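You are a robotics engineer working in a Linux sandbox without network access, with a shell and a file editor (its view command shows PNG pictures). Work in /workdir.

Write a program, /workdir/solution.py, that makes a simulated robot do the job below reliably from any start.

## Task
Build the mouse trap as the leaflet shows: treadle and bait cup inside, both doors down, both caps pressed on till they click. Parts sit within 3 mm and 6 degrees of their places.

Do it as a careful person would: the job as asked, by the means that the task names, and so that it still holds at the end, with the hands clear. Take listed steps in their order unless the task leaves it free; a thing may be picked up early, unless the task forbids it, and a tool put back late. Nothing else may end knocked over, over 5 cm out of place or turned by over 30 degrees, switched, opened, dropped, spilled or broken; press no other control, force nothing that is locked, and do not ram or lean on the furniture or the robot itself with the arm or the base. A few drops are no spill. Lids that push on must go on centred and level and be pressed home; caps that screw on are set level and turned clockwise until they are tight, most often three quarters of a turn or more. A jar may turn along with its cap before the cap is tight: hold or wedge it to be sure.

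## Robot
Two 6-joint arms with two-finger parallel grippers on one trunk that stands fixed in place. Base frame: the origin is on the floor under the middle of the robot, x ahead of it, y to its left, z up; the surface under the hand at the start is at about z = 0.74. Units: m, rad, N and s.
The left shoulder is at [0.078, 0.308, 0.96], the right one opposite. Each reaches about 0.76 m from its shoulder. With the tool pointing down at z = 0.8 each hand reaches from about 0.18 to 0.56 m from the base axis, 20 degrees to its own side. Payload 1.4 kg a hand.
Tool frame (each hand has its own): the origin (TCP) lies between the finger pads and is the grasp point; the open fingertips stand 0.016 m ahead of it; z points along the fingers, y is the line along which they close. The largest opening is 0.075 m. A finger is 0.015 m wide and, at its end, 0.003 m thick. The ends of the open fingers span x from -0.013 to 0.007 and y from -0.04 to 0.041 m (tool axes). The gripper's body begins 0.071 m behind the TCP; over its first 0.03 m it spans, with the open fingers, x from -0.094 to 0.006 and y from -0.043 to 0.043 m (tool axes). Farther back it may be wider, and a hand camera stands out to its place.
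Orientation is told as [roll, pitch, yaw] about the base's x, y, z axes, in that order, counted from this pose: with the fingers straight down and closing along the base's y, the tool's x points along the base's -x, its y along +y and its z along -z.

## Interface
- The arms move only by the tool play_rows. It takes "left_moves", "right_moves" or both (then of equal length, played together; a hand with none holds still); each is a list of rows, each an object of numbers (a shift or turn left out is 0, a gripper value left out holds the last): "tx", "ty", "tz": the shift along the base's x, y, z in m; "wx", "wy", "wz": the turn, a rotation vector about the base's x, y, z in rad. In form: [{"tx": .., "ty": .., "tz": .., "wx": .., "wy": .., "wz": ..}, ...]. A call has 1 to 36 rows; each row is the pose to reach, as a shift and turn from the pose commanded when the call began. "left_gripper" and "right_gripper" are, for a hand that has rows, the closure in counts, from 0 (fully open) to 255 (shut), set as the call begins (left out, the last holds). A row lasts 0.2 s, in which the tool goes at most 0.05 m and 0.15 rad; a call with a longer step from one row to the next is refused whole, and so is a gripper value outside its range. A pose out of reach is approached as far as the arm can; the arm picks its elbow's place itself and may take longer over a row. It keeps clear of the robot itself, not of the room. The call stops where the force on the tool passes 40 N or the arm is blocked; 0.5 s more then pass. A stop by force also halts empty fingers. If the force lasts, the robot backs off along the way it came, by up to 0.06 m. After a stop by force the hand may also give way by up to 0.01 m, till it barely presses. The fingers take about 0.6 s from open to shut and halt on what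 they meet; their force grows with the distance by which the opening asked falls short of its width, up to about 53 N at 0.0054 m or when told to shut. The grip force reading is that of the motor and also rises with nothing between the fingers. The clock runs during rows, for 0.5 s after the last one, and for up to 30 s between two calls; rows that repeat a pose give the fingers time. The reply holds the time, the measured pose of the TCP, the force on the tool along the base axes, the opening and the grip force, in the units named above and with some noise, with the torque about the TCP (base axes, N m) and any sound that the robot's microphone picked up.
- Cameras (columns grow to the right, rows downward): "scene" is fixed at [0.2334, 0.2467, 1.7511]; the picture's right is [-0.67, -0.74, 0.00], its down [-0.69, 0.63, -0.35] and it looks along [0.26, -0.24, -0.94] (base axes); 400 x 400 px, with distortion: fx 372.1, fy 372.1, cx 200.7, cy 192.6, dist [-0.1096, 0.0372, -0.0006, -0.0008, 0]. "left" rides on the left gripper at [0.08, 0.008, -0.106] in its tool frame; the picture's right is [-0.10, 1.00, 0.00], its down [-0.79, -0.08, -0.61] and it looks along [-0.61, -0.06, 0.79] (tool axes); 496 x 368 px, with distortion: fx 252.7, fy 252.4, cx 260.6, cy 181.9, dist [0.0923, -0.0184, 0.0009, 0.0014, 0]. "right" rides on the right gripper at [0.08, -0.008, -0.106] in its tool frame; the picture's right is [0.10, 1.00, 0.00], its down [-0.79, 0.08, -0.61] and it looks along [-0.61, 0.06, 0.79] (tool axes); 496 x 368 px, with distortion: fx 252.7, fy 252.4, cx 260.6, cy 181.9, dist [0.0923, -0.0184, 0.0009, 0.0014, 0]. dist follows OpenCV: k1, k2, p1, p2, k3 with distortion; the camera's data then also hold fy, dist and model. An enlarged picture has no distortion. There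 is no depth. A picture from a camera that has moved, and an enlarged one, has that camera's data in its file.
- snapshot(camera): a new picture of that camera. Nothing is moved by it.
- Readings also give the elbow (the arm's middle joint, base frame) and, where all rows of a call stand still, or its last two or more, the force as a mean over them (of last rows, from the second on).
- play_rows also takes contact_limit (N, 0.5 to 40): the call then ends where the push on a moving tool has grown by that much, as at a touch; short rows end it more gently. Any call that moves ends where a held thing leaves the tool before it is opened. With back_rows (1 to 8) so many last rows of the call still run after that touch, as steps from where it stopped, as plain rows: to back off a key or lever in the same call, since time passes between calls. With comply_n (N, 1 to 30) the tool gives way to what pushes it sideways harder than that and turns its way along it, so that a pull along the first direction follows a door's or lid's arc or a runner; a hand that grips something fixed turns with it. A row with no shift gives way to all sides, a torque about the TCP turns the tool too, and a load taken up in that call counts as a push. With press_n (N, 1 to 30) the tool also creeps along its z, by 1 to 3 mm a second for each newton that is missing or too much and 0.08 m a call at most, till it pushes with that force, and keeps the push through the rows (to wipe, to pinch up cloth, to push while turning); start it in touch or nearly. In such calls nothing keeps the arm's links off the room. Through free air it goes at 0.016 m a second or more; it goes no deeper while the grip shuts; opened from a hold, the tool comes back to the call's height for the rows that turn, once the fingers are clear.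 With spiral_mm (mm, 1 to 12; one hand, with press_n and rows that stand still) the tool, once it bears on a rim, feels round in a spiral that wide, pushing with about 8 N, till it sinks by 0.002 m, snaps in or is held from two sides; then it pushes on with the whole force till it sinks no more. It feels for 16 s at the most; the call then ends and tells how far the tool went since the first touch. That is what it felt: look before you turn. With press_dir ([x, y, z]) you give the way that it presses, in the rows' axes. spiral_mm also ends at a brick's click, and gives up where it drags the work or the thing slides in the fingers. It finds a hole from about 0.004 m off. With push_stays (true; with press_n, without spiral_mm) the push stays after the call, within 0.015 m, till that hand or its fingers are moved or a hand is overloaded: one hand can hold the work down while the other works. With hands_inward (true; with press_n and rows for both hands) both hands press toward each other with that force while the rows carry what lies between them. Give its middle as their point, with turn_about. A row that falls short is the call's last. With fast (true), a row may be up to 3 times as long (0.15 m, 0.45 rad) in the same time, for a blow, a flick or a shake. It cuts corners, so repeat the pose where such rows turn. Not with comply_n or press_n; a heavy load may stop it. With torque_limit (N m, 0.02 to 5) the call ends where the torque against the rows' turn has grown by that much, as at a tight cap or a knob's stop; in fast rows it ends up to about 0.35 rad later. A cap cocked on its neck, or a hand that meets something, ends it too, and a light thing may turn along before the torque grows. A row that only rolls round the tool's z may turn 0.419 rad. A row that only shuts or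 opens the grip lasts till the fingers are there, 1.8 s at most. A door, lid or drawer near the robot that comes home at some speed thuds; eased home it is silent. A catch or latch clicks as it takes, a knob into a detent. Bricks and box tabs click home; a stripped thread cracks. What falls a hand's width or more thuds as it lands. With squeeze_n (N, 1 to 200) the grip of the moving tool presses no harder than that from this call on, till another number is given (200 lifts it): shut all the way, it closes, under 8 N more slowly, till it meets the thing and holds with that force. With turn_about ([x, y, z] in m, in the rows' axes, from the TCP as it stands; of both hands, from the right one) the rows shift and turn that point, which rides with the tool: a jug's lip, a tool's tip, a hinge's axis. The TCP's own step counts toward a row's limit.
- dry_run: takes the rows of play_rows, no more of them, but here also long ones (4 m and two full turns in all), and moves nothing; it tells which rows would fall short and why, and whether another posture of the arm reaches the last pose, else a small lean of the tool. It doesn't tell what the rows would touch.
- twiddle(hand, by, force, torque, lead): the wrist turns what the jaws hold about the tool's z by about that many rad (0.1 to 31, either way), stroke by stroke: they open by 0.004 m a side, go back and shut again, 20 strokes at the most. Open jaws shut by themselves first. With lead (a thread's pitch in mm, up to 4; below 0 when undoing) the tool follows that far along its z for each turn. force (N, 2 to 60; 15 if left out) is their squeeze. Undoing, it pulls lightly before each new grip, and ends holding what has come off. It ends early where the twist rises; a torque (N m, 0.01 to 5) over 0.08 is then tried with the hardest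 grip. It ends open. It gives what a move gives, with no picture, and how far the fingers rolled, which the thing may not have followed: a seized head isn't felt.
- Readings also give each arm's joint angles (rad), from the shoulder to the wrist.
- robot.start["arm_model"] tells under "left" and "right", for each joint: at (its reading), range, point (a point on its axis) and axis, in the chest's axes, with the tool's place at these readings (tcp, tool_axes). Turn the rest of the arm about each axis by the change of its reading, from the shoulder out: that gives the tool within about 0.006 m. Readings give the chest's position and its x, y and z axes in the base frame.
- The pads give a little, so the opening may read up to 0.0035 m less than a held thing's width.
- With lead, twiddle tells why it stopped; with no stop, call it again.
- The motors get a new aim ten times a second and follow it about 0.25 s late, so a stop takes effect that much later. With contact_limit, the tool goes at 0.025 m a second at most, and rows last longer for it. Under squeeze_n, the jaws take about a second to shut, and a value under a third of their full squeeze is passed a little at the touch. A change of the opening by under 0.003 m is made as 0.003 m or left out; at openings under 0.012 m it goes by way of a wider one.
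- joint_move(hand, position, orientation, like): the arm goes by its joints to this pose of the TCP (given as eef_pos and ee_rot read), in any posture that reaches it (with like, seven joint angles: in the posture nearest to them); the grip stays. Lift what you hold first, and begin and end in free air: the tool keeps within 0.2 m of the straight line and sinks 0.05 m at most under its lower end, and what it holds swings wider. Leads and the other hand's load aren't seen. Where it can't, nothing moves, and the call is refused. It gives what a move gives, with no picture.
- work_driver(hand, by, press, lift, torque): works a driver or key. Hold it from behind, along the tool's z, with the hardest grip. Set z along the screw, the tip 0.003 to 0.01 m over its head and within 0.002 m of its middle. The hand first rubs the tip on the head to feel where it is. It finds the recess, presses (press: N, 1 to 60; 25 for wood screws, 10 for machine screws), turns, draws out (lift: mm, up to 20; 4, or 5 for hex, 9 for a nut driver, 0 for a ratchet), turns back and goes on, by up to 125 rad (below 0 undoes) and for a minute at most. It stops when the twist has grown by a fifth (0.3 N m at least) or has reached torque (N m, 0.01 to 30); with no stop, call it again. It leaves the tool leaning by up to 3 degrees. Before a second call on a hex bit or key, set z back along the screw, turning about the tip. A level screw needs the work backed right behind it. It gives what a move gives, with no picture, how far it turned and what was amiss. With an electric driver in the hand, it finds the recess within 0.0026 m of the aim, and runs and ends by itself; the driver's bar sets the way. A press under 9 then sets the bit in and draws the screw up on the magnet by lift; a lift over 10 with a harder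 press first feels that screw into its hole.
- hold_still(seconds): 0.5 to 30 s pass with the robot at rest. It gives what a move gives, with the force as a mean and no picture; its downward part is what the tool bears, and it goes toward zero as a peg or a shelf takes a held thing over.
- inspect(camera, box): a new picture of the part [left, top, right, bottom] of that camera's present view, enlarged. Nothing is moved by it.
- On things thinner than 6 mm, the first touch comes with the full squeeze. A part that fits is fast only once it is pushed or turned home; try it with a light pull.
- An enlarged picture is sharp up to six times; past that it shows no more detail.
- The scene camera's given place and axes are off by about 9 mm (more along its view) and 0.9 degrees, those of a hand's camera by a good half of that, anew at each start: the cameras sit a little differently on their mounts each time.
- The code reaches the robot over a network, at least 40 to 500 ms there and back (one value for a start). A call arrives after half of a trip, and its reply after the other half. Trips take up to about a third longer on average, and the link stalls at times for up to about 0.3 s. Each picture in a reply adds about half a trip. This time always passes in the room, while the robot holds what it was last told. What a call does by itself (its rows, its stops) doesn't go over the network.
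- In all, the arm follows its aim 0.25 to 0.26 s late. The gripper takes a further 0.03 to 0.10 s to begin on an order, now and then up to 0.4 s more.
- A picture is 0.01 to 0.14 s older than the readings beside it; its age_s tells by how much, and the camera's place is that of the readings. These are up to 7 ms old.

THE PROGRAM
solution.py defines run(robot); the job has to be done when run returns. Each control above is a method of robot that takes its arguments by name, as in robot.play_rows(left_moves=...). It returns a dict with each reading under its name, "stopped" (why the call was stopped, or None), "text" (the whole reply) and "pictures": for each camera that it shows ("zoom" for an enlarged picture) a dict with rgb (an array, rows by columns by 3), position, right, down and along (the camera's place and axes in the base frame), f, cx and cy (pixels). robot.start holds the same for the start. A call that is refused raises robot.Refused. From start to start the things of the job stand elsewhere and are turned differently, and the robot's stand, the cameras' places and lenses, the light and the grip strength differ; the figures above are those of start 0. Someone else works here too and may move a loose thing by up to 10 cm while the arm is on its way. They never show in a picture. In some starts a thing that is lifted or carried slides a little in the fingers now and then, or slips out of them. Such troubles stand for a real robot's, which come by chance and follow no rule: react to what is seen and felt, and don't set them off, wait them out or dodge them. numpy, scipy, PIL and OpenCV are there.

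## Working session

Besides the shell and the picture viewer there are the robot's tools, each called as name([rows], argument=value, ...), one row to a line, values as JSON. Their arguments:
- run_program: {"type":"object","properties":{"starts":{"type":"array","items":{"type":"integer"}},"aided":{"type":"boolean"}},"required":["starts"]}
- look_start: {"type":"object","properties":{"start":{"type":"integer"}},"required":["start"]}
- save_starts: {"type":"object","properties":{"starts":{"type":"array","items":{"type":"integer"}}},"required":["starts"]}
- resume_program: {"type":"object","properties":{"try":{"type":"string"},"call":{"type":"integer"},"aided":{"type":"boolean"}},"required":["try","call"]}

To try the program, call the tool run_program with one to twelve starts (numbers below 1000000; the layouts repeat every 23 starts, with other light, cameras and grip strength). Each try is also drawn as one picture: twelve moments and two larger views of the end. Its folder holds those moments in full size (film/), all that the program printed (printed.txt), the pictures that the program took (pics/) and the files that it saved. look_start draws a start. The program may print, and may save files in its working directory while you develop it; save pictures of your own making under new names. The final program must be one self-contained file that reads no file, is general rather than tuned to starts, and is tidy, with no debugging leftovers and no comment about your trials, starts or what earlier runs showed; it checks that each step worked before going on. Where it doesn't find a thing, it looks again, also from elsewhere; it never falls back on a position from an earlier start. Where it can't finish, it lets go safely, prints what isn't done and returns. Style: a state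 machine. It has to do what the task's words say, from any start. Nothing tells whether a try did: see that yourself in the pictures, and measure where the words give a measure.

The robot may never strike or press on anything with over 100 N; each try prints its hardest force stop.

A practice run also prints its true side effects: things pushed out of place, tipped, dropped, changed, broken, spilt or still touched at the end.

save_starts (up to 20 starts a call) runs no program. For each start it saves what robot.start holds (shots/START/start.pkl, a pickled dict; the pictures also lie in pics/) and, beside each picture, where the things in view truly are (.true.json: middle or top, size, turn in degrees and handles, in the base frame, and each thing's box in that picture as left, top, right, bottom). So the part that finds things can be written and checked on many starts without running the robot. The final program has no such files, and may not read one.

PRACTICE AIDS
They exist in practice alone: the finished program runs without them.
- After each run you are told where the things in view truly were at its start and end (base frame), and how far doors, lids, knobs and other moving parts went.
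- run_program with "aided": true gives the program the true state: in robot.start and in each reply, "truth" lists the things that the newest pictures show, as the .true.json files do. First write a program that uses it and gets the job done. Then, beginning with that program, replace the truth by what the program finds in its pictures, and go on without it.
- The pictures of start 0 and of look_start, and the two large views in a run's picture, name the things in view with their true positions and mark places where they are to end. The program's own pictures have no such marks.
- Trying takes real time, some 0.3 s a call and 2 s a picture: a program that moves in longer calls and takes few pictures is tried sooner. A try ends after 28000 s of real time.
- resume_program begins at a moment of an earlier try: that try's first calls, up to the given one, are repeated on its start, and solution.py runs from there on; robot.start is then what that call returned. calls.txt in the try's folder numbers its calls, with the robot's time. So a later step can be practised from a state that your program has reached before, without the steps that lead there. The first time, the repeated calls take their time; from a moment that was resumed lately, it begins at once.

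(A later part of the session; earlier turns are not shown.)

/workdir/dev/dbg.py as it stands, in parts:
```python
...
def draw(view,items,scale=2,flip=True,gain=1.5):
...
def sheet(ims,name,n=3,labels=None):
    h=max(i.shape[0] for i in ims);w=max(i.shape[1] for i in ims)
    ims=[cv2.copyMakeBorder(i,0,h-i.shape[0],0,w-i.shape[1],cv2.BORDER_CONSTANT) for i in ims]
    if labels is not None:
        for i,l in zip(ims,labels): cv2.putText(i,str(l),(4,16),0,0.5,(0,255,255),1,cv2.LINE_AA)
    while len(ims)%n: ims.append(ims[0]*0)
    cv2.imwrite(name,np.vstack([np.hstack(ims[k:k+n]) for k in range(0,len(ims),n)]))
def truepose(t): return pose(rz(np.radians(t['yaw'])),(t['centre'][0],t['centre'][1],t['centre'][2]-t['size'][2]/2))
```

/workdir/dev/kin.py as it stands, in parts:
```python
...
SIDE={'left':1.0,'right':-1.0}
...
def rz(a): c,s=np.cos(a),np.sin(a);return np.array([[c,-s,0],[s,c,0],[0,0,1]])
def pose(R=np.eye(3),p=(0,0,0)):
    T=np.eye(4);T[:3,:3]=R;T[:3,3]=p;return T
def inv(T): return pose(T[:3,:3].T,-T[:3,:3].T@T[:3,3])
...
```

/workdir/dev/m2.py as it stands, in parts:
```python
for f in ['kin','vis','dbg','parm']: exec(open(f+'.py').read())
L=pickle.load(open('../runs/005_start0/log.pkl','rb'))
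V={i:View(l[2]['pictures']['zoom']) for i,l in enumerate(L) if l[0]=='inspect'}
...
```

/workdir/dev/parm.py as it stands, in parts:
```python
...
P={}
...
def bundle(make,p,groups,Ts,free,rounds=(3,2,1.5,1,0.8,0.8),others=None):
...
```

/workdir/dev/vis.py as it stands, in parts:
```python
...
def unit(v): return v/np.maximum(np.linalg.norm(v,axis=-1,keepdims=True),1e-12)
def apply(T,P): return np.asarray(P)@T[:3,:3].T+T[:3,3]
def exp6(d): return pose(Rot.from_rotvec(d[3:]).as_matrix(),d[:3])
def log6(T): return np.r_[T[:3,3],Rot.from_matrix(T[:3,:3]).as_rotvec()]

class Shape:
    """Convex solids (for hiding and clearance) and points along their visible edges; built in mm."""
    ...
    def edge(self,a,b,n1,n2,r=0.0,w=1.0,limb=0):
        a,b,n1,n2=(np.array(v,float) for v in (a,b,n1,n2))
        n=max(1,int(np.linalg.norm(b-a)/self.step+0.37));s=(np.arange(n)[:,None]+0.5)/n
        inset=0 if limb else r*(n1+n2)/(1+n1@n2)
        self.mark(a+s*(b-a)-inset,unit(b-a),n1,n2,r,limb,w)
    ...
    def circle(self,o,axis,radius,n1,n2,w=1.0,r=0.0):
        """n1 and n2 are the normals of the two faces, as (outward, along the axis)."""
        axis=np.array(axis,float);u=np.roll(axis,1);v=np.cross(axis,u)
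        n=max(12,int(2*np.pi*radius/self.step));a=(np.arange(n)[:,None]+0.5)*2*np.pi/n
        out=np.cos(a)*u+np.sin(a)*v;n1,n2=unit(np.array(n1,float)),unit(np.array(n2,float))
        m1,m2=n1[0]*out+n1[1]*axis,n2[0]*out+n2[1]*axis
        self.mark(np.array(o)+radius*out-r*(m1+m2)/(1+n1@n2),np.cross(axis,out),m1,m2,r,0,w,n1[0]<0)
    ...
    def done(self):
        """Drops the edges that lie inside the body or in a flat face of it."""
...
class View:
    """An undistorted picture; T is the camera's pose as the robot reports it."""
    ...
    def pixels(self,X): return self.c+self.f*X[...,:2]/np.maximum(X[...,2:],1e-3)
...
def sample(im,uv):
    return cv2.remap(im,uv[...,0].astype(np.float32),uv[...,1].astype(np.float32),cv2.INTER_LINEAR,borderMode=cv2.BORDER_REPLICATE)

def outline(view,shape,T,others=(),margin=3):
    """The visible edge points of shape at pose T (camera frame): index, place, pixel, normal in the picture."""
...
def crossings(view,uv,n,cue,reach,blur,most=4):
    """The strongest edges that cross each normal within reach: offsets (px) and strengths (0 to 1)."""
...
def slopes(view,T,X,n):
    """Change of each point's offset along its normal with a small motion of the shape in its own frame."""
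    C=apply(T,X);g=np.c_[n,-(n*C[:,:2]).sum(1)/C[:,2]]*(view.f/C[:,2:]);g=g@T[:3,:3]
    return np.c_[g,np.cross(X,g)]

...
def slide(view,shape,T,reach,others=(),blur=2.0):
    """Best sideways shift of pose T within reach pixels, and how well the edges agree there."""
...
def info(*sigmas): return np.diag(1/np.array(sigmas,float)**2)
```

View /tmp/a.png

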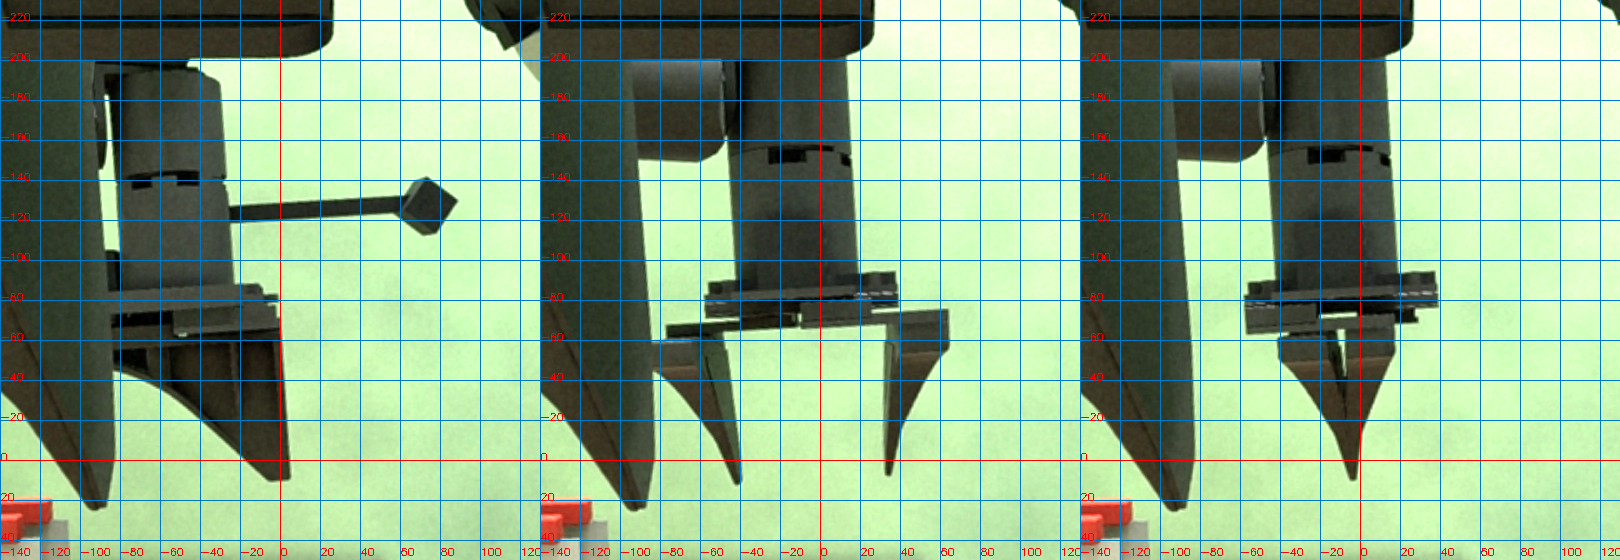

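```bash
cd /workdir/dev; cat >> parm.py <<'EOF'

MOUNT={h:pose(Rot.from_matrix(np.array([[-0.0975*s,0.9952,0],[-0.787,-0.0771*s,-0.6121],[-0.6092,-0.0596*s,0.7908]]).T).as_matrix(),(0.08,0.008*s,-0.106)) for h,s in SIDE.items()}
def fingers(p,width):
    s=Shape(1.5,BLACK)
    for b in (-1,1):
        w=width*500
        out=[(p['x0'],b*(w+p['t0']),p['z0']-0.7),(p['x1'],b*(w+p['t1']),p['z1']),(p['x2'],b*(w+p['t2']),-28)]
        far=[(p['f0'],b*(w+p['g0']),p['z0']-0.3),(p['f1'],b*(w+p['g1']),p['zf']),(p['f2'],b*(w+p['g2']),-15)]
        for a,c in zip(out,out[1:]): s.edge(a,c,(1,0,0),(-0.6,0.8*b,0))
        for a,c in zip(far,far[1:]): s.edge(a,c,(0,-b,0),unit(np.array([-0.7,0,0.7])))
        s.edge((p['xt'],b*(w+0.3),p['z0']),(p['xt'],b*(w+p['t0']-0.3),p['z0']),(1,0,0),(0,0,1),w=3)
    return s.done()
P['finger']=dict(x0=6.5,x1=6.5,x2=6.5,t0=2.5,t1=6.5,t2=15,z0=16,z1=-5,f0=-2.5,f1=-15,f2=-30,zf=2,g0=0,g1=0,g2=0.3,xt=6)
def undistort(pic):
    K=np.array([[pic['f'],0,pic['cx']-0.5],[0,pic['fy'],pic['cy']-0.5],[0,0,1]]);N=K.copy();N[1,1]=K[0,0]
    return dict(pic,rgb=cv2.undistort(pic['rgb'],K,np.array(pic['dist']),None,N))
EOF
cat > m8.py <<'EOF'
for f in ['kin','vis','dbg','parm']: exec(open(f+'.py').read())
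groups=[]
for st in (0,14,22,17):
    L=pickle.load(open(f'../runs/006_start{st}/log.pkl','rb'))
    for h in SIDE:
        vs=[(View(l[2]['pictures']['zoom']),l[4][h+'_width']) for l in L if l[3]=='fingerzoom' and l[1]['camera']==h]
        groups.append([h,vs[:4],None])
for st in range(23):
    if st in (0,14,22,17): continue
    d=pickle.load(open(f'../shots/{st}/start.pkl','rb'))
    for h in SIDE: groups.append([h,[(View(undistort(d['pictures'][h])),0.075)],None])
p=dict(P['finger']);free=[k for k in p if k not in('xt',)];n=len(free);PR=info(.003,.003,.003,.005,.005,.005)
for g in groups:
    v,w=g[1][0];T,_=slide(v,fingers(p,w),inv(MOUNT[g[0]]),v.f*0.08,blur=3.0);g[2]=pose(inv(MOUNT[g[0]])[:3,:3],T[:3,3])
for width in (12,10,8,8,6,6,4,4,3,3,2,2,1.5,1.5,1,1,1,1):
    N=n+6*len(groups);H=np.zeros((N,N));b=np.zeros(N);H[:n,:n]=np.eye(n)/2**2;b[:n]=[(P['finger'][k]-p[k])/2**2 for k in free];cache={};rms=[]
    for k,(h,vs,T) in enumerate(groups):
        sl=slice(n+6*k,n+6*k+6);A=np.eye(6);H[sl,sl]+=PR;b[sl]-=PR@log6(MOUNT[h]@T)
        for v,w in vs:
            w=round(w,4)
            if w not in cache: cache[w]=fingers(p,w),[fingers({**p,f:p[f]+1e-3},w) for f in free]
            base,alts=cache[w];wd=max(1,width*v.f/560)
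            i,X,uv,nn,cue=outline(v,base,T);off,power=crossings(v,uv,nn,cue,2.5*wd+1,0.7 if wd<2 else 1.2)
            like=power*np.exp(-0.5*(off/wd)**2);share=like/(like.sum(1,keepdims=True)+0.15)
            J=np.zeros((len(i),N));J[:,sl]=slopes(v,T,X,nn)
            for j,a in enumerate(alts):
                if len(a.P)==len(base.P): J[:,j]=((v.pixels(apply(T,a.P[i]))-uv)*nn).sum(1)/1e-3
            ww=base.w[i]/wd**2;H+=J.T@(J*(share.sum(1)*ww)[:,None]);b+=J.T@((share*off).sum(1)*ww);rms.append(np.sqrt((share*off**2).sum()/share.sum()))
    d=np.linalg.solve(H,b)
    for j,f in enumerate(free): p[f]+=d[j]
    for k,g in enumerate(groups): g[2]=g[2]@exp6(d[n+6*k:n+6*k+6])
sd=np.sqrt(np.diag(np.linalg.inv(H)));print(' '.join(f'{k}={p[k]:.2f}({s:.2f})' for k,s in zip(free,sd)),np.round(rms[:32],2))
E=np.array([log6(inv(MOUNT[g[0]])@inv(g[2])) for g in groups]);print(np.round(E[:8]*1e3,1),E.mean(0)*1e3,E.std(0)*1e3,sd[n:n+6]*1e3)
sheet([draw(groups[g][1][k][0],[(fingers(p,groups[g][1][k][1]),groups[g][2])],1.2) for g,k in [(0,0),(0,3),(3,2)]],'/tmp/a.png',3)
EOF
python3 m8.py
```

```text
x0=6.13(0.30) x1=6.35(0.30) x2=6.68(0.32) t0=2.82(0.10) t1=7.53(0.05) t2=14.29(0.21) z0=16.41(0.63) z1=-11.10(0.43) f0=-4.68(0.77) f1=-17.20(0.48) f2=-32.63(0.53) zf=1.99(0.57) g0=0.03(0.05) g1=-0.01(0.04) g2=1.05(0.05) [0.29 0.25 0.26 0.3  0.27 0.29 0.38 0.27 0.14 0.41 0.21 0.26 0.14 0.22 0.2  0.34 0.19 0.19 0.27 0.26 0.23 0.24 0.48 0.39 0.28 0.33 0.22 0.19 0.24 0.26 0.3  0.21]
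[[-3.2 -1.6  2.8 -7.5 -0.5  8.4]
 [-2.3  2.2  2.8  0.5 -4.6  2.5]
 [-1.8  2.8  0.5 -8.3 -2.1 -4.3]
 [ 5.5 -4.5  4.9  3.4  1.1  1.7]
 [-7.5 -3.4  0.9 -2.6  0.2  2.8]
 [ 4.8  1.3 -8.2  0.7  6.7 -5.4]
 [-3.9 -4.  -7.4  3.7  2.8 -4.3]
 [ 1.3  5.5  9.8 -1.8  2.7 -3.1]] [-0.4573 -0.1651  0.0905 -0.0312 -0.007  -0.0562] [3.0701 3.0689 5.2533 2.7169 1.9657 4.3012] [0.299  0.0262 0.4196 0.947  1.9857 1.2113]
```

View /tmp/a.png

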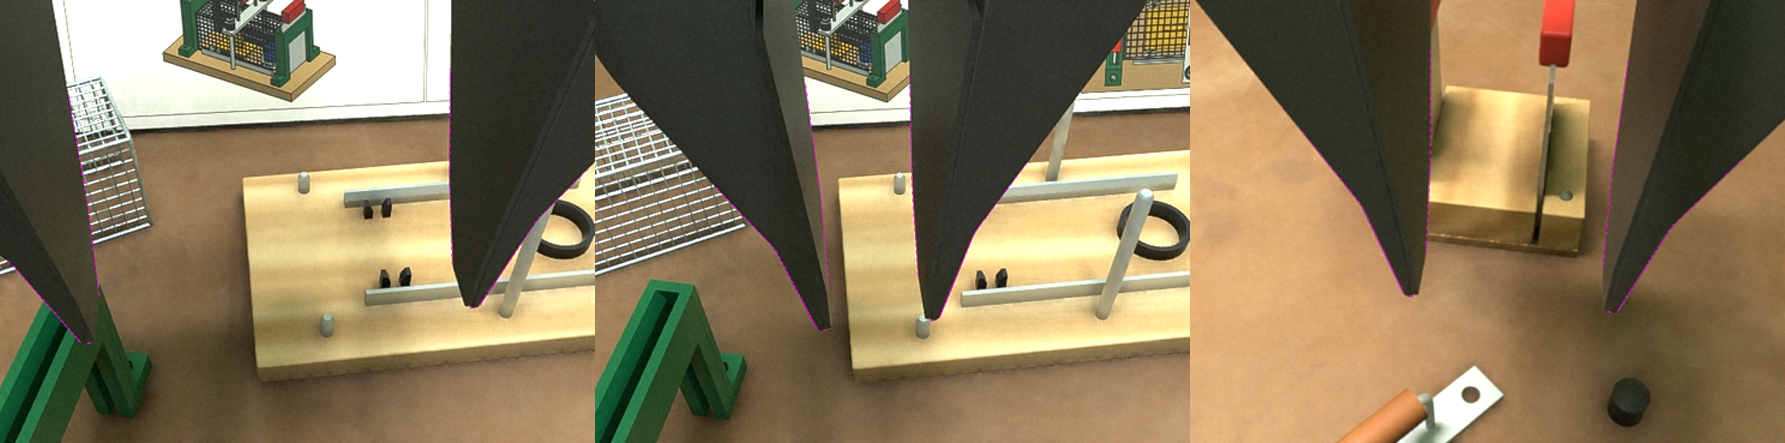

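```bash
cd /workdir/dev; cat > m9.py <<'EOF'
for f in ['kin','vis','dbg','parm']: exec(open(f+'.py').read())
ims=[];S=[0,1,3,4,5,7,9,10,12,15,16,18]
for st in S:
    d=pickle.load(open(f'../shots/{st}/start.pkl','rb'));v=View(undistort(d['pictures']['scene']))
    y,x=np.meshgrid(np.arange(1.0,-0.9,-0.004),np.arange(1.15,-0.15,-0.004))
    uv=v.pixels(apply(inv(v.T),np.stack([x,y,0*x+0.74],-1)));im=np.ascontiguousarray(sample(v.rgb,uv)[:,:,::-1]);im[(uv<0).any(-1)|(uv>399).any(-1)]=0
    P2=lambda x,y:(int((1.0-y)/0.004),int((1.15-x)/0.004))
    for a in np.arange(-0.8,1.01,0.2): cv2.line(im,P2(1.15,a),P2(-0.15,a),(0,0,255) if abs(a)<1e-6 else (160,160,160),1);cv2.line(im,P2(a,1),P2(a,-0.9),(0,0,255) if abs(a)<1e-6 else (160,160,160),1)
    for s in (1,-1): cv2.circle(im,P2(0.06,0.3*s),int(0.53/0.004),(255,255,0),1)
    ims.append(im)
sheet(ims,'/tmp/a.png',4,S)
EOF
python3 m9.py
```

```text
(no output)
```

View /tmp/a.png

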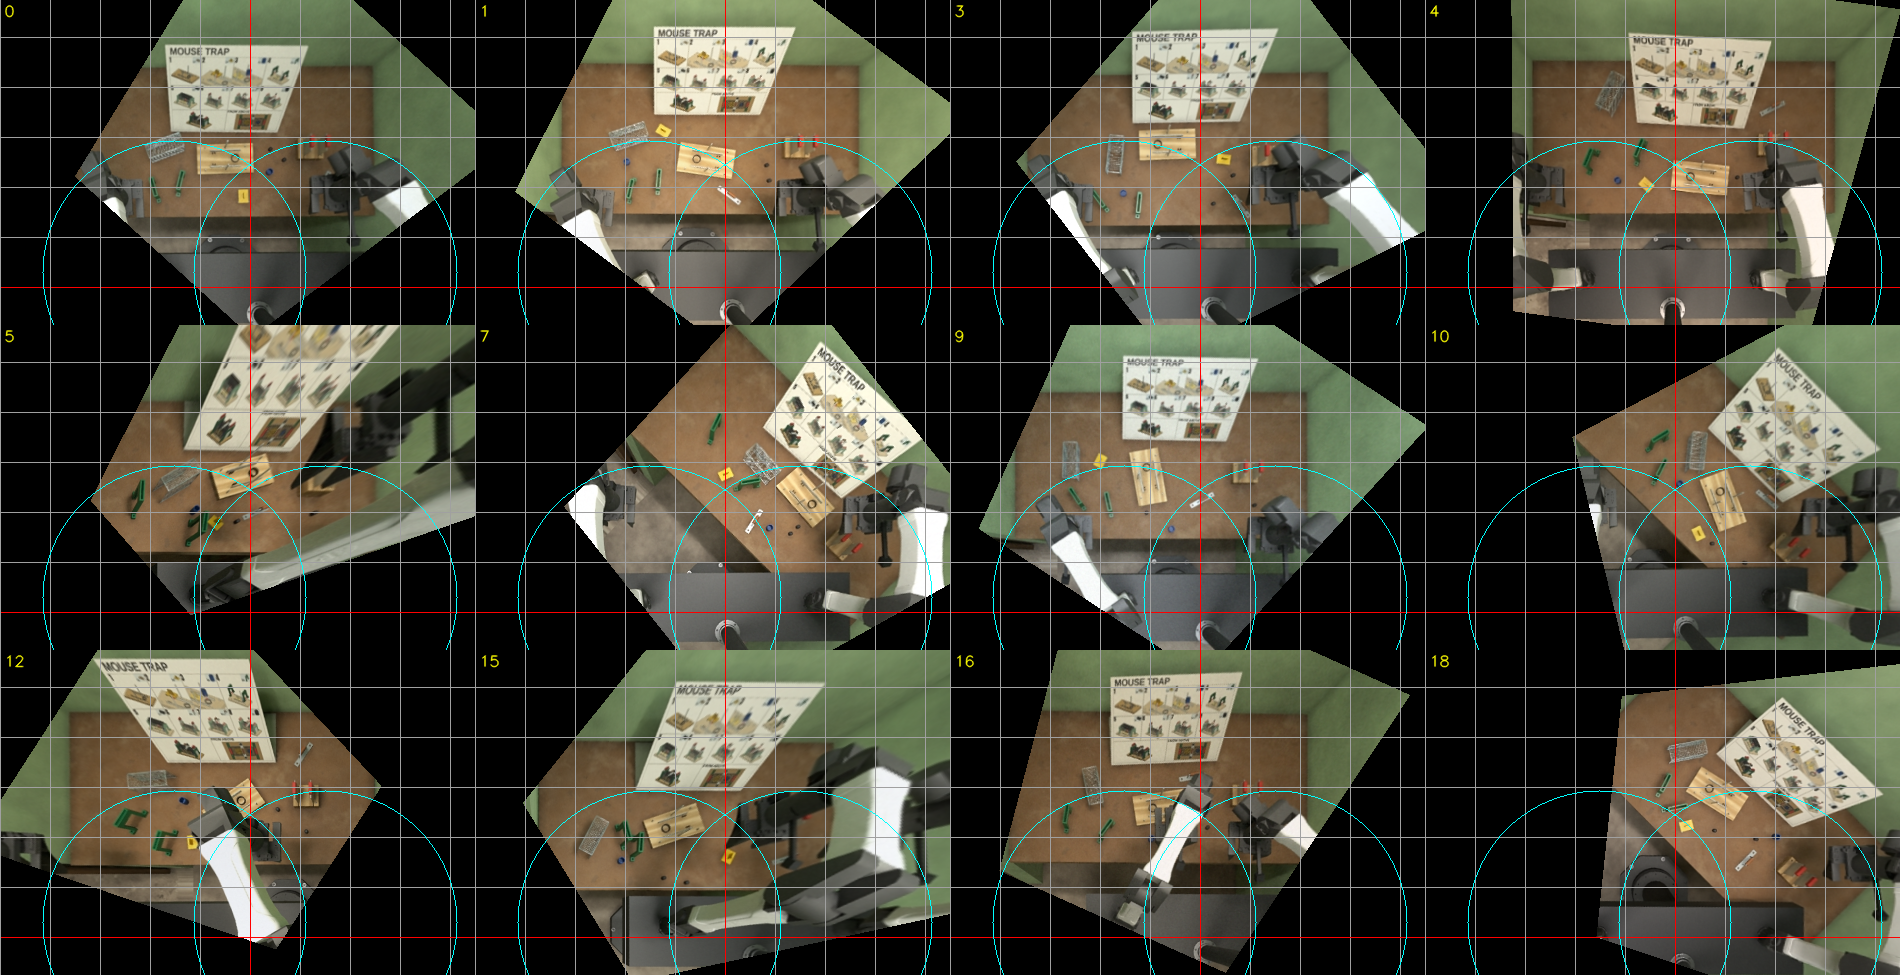

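```bash
cd /workdir/dev; cat >> parm.py <<'EOF'
P['finger']=dict(x0=6.13,x1=6.35,x2=6.68,t0=2.82,t1=7.53,t2=14.29,z0=16.41,z1=-11.10,f0=-4.68,f1=-17.20,f2=-32.63,zf=1.99,g0=0,g1=0,g2=1.05,xt=6)
def rack(p):
    s=Shape(3.0)
    s.box((-p['x'],p['x']),(-p['y'],p['y']),(0,p['b']))
    for a,b in [(-p['x'],-28-p['s']),(-28+p['s'],28-p['s']),(28+p['s'],p['x'])]: s.box((a,b),(-p['y'],p['y']),(p['b'],p['h']),0.7)
    return s.done()
P['rack']=dict(x=50,y=40,b=6,s=2,h=30)
def tunnel(p):
    s=Shape(4.0,GREY);x,y,z,r=p['x'],p['y'],p['z'],p['r']
    for b in (-1,1):
        s.rod((-x,b*y,z),(x,b*y,z),r);s.rod((-x,b*y,p['z0']),(x,b*y,p['z0']),r);s.rod((b*x,-y,z),(b*x,y,z),r)
        for a in (-1,1): s.rod((a*x,b*y,p['z0']),(a*x,b*y,z),r)
    for k in range(1,8): s.rod((-x,p['my']*(k/4-1),p['mz']),(x,p['my']*(k/4-1),p['mz']),p['mr'],0.3)
    for k in range(1,20): s.rod((p['mx']*(k/10-1),-y,p['mz']),(p['mx']*(k/10-1),y,p['mz']),p['mr'],0.3)
    return s.done()
P['tunnel']=dict(x=69,y=27,z=59,r=1.0,z0=1,my=27,mx=69,mz=59,mr=0.45)
EOF
cat > m10.py <<'EOF'
for f in ['kin','vis','dbg','parm']: exec(open(f+'.py').read())
L=pickle.load(open('../runs/005_start0/log.pkl','rb'))
V={i:View(l[2]['pictures']['zoom']) for i,l in enumerate(L) if l[0]=='inspect'}
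ims=[]
for name,make,ids in [('guide',guide,[33,37,41,45]),('tunnel',tunnel,[49,53,57,61]),('treadle',treadle,[67,71,75]),('cup',cup,[81,85,89]),('handle',handle,[109,113,117]),('door',door,[123,127,131]),('rack',rack,[123,127,131])]:
    p=P[name];s=make(p);G=[];Ts=[];O=[]
    for i in ids:
        v=V[i];cands=[t for t in L[i][2]['truth'] if t['name'].endswith(name.replace('rack','door'))]
        t=min(cands,key=lambda t:np.linalg.norm(v.pixels(apply(inv(v.T),t['centre']))-v.size/2))
        W=truepose(t) if name!='rack' else pose(rz(-np.pi/2),(0.56,-0.229,0.74))
        T=inv(v.T)@W;best=None
        for k in (0.94,0.97,1,1.03,1.06):
            T1=T.copy();T1[:3,3]*=k;T1,sc=slide(v,s,T1,150,blur=3.0)
            T1,H,q,c=fit([v],s,T1,info(.005,.005,.005,.04,.04,.04),widths=(6,4,3,2,1.5,1))
            if best is None or q>best[0]: best=q,T1
        G.append([v]);Ts.append(best[1])
    print(name);p,Ts=bundle(make,p,G,Ts,list(p),rounds=(6,6,4,4,3,3,2,1.5,1,0.8) if name=='rack' else (2,1.5,1.5,1.5,1,1,1,0.8));s=make(p)
    if name in('tunnel','treadle','door','rack','handle'): ims+=[draw(G[k][0],[(s,Ts[k])],1.3) for k in ((0,1) if name!='handle' else (1,))]
sheet(ims,'/tmp/a.png',3)
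EOF
time python3 m10.py
```

```text
guide
yo=36.71(0.11) ys=32.45(0.12) fh=9.61(0.18) hy=44.41(0.14) hr=3.46(0.06) sx=4.26(0.03) yi=26.39(0.08) zb=58.29(0.31) h=78.67(0.36) ye=52.38(0.16) [0.74 0.73 0.77 0.78]
tunnel
x=68.99(0.48) y=26.98(0.19) z=58.87(0.57) r=0.67(0.01) z0=2.24(0.65) my=27.79(0.19) mx=69.86(0.48) mz=57.91(0.57) mr=0.46(0.01) [0.67 0.71 0.66 0.64]
treadle
x0=-24.64(0.50) x1=25.65(0.60) y=18.39(0.23) z0=4.87(0.51) z1=6.04(0.51) t0=-8.67(0.50) t1=11.80(0.53) ty=1.70(0.20) tb=-0.34(0.72) ax=-23.76(0.50) az=2.61(0.53) ar=2.26(0.07) al=21.66(0.28) h=27.51(0.55) [0.8  0.76 0.8 ]
cup
r0=10.86(0.54) c=1.38(0.58) h=23.84(0.58) ri=9.89(0.02) [0.88 0.88 0.87]
handle
th=3.41(0.10) gl=17.03(0.07) gz=31.65(0.20) gr=6.45(0.04) hy=43.12(0.08) hr=3.76(0.05) ly=22.11(0.06) lr=1.83(0.04) w=8.99(0.03) [0.81 0.89 0.88]
door
t=1.18(0.04) h=87.40(0.23) gl=19.40(0.17) g0=86.08(0.29) b=1.42(0.46) gx=6.26(0.12) [0.77 0.59 0.61]
rack
x=49.40(0.44) y=41.09(0.38) b=6.63(1.00) s=-0.02(1.00) h=25.08(0.33) [0.74 0.58 0.65]
real	0m10.946s
user	0m11.413s
sys	0m0.517s
```

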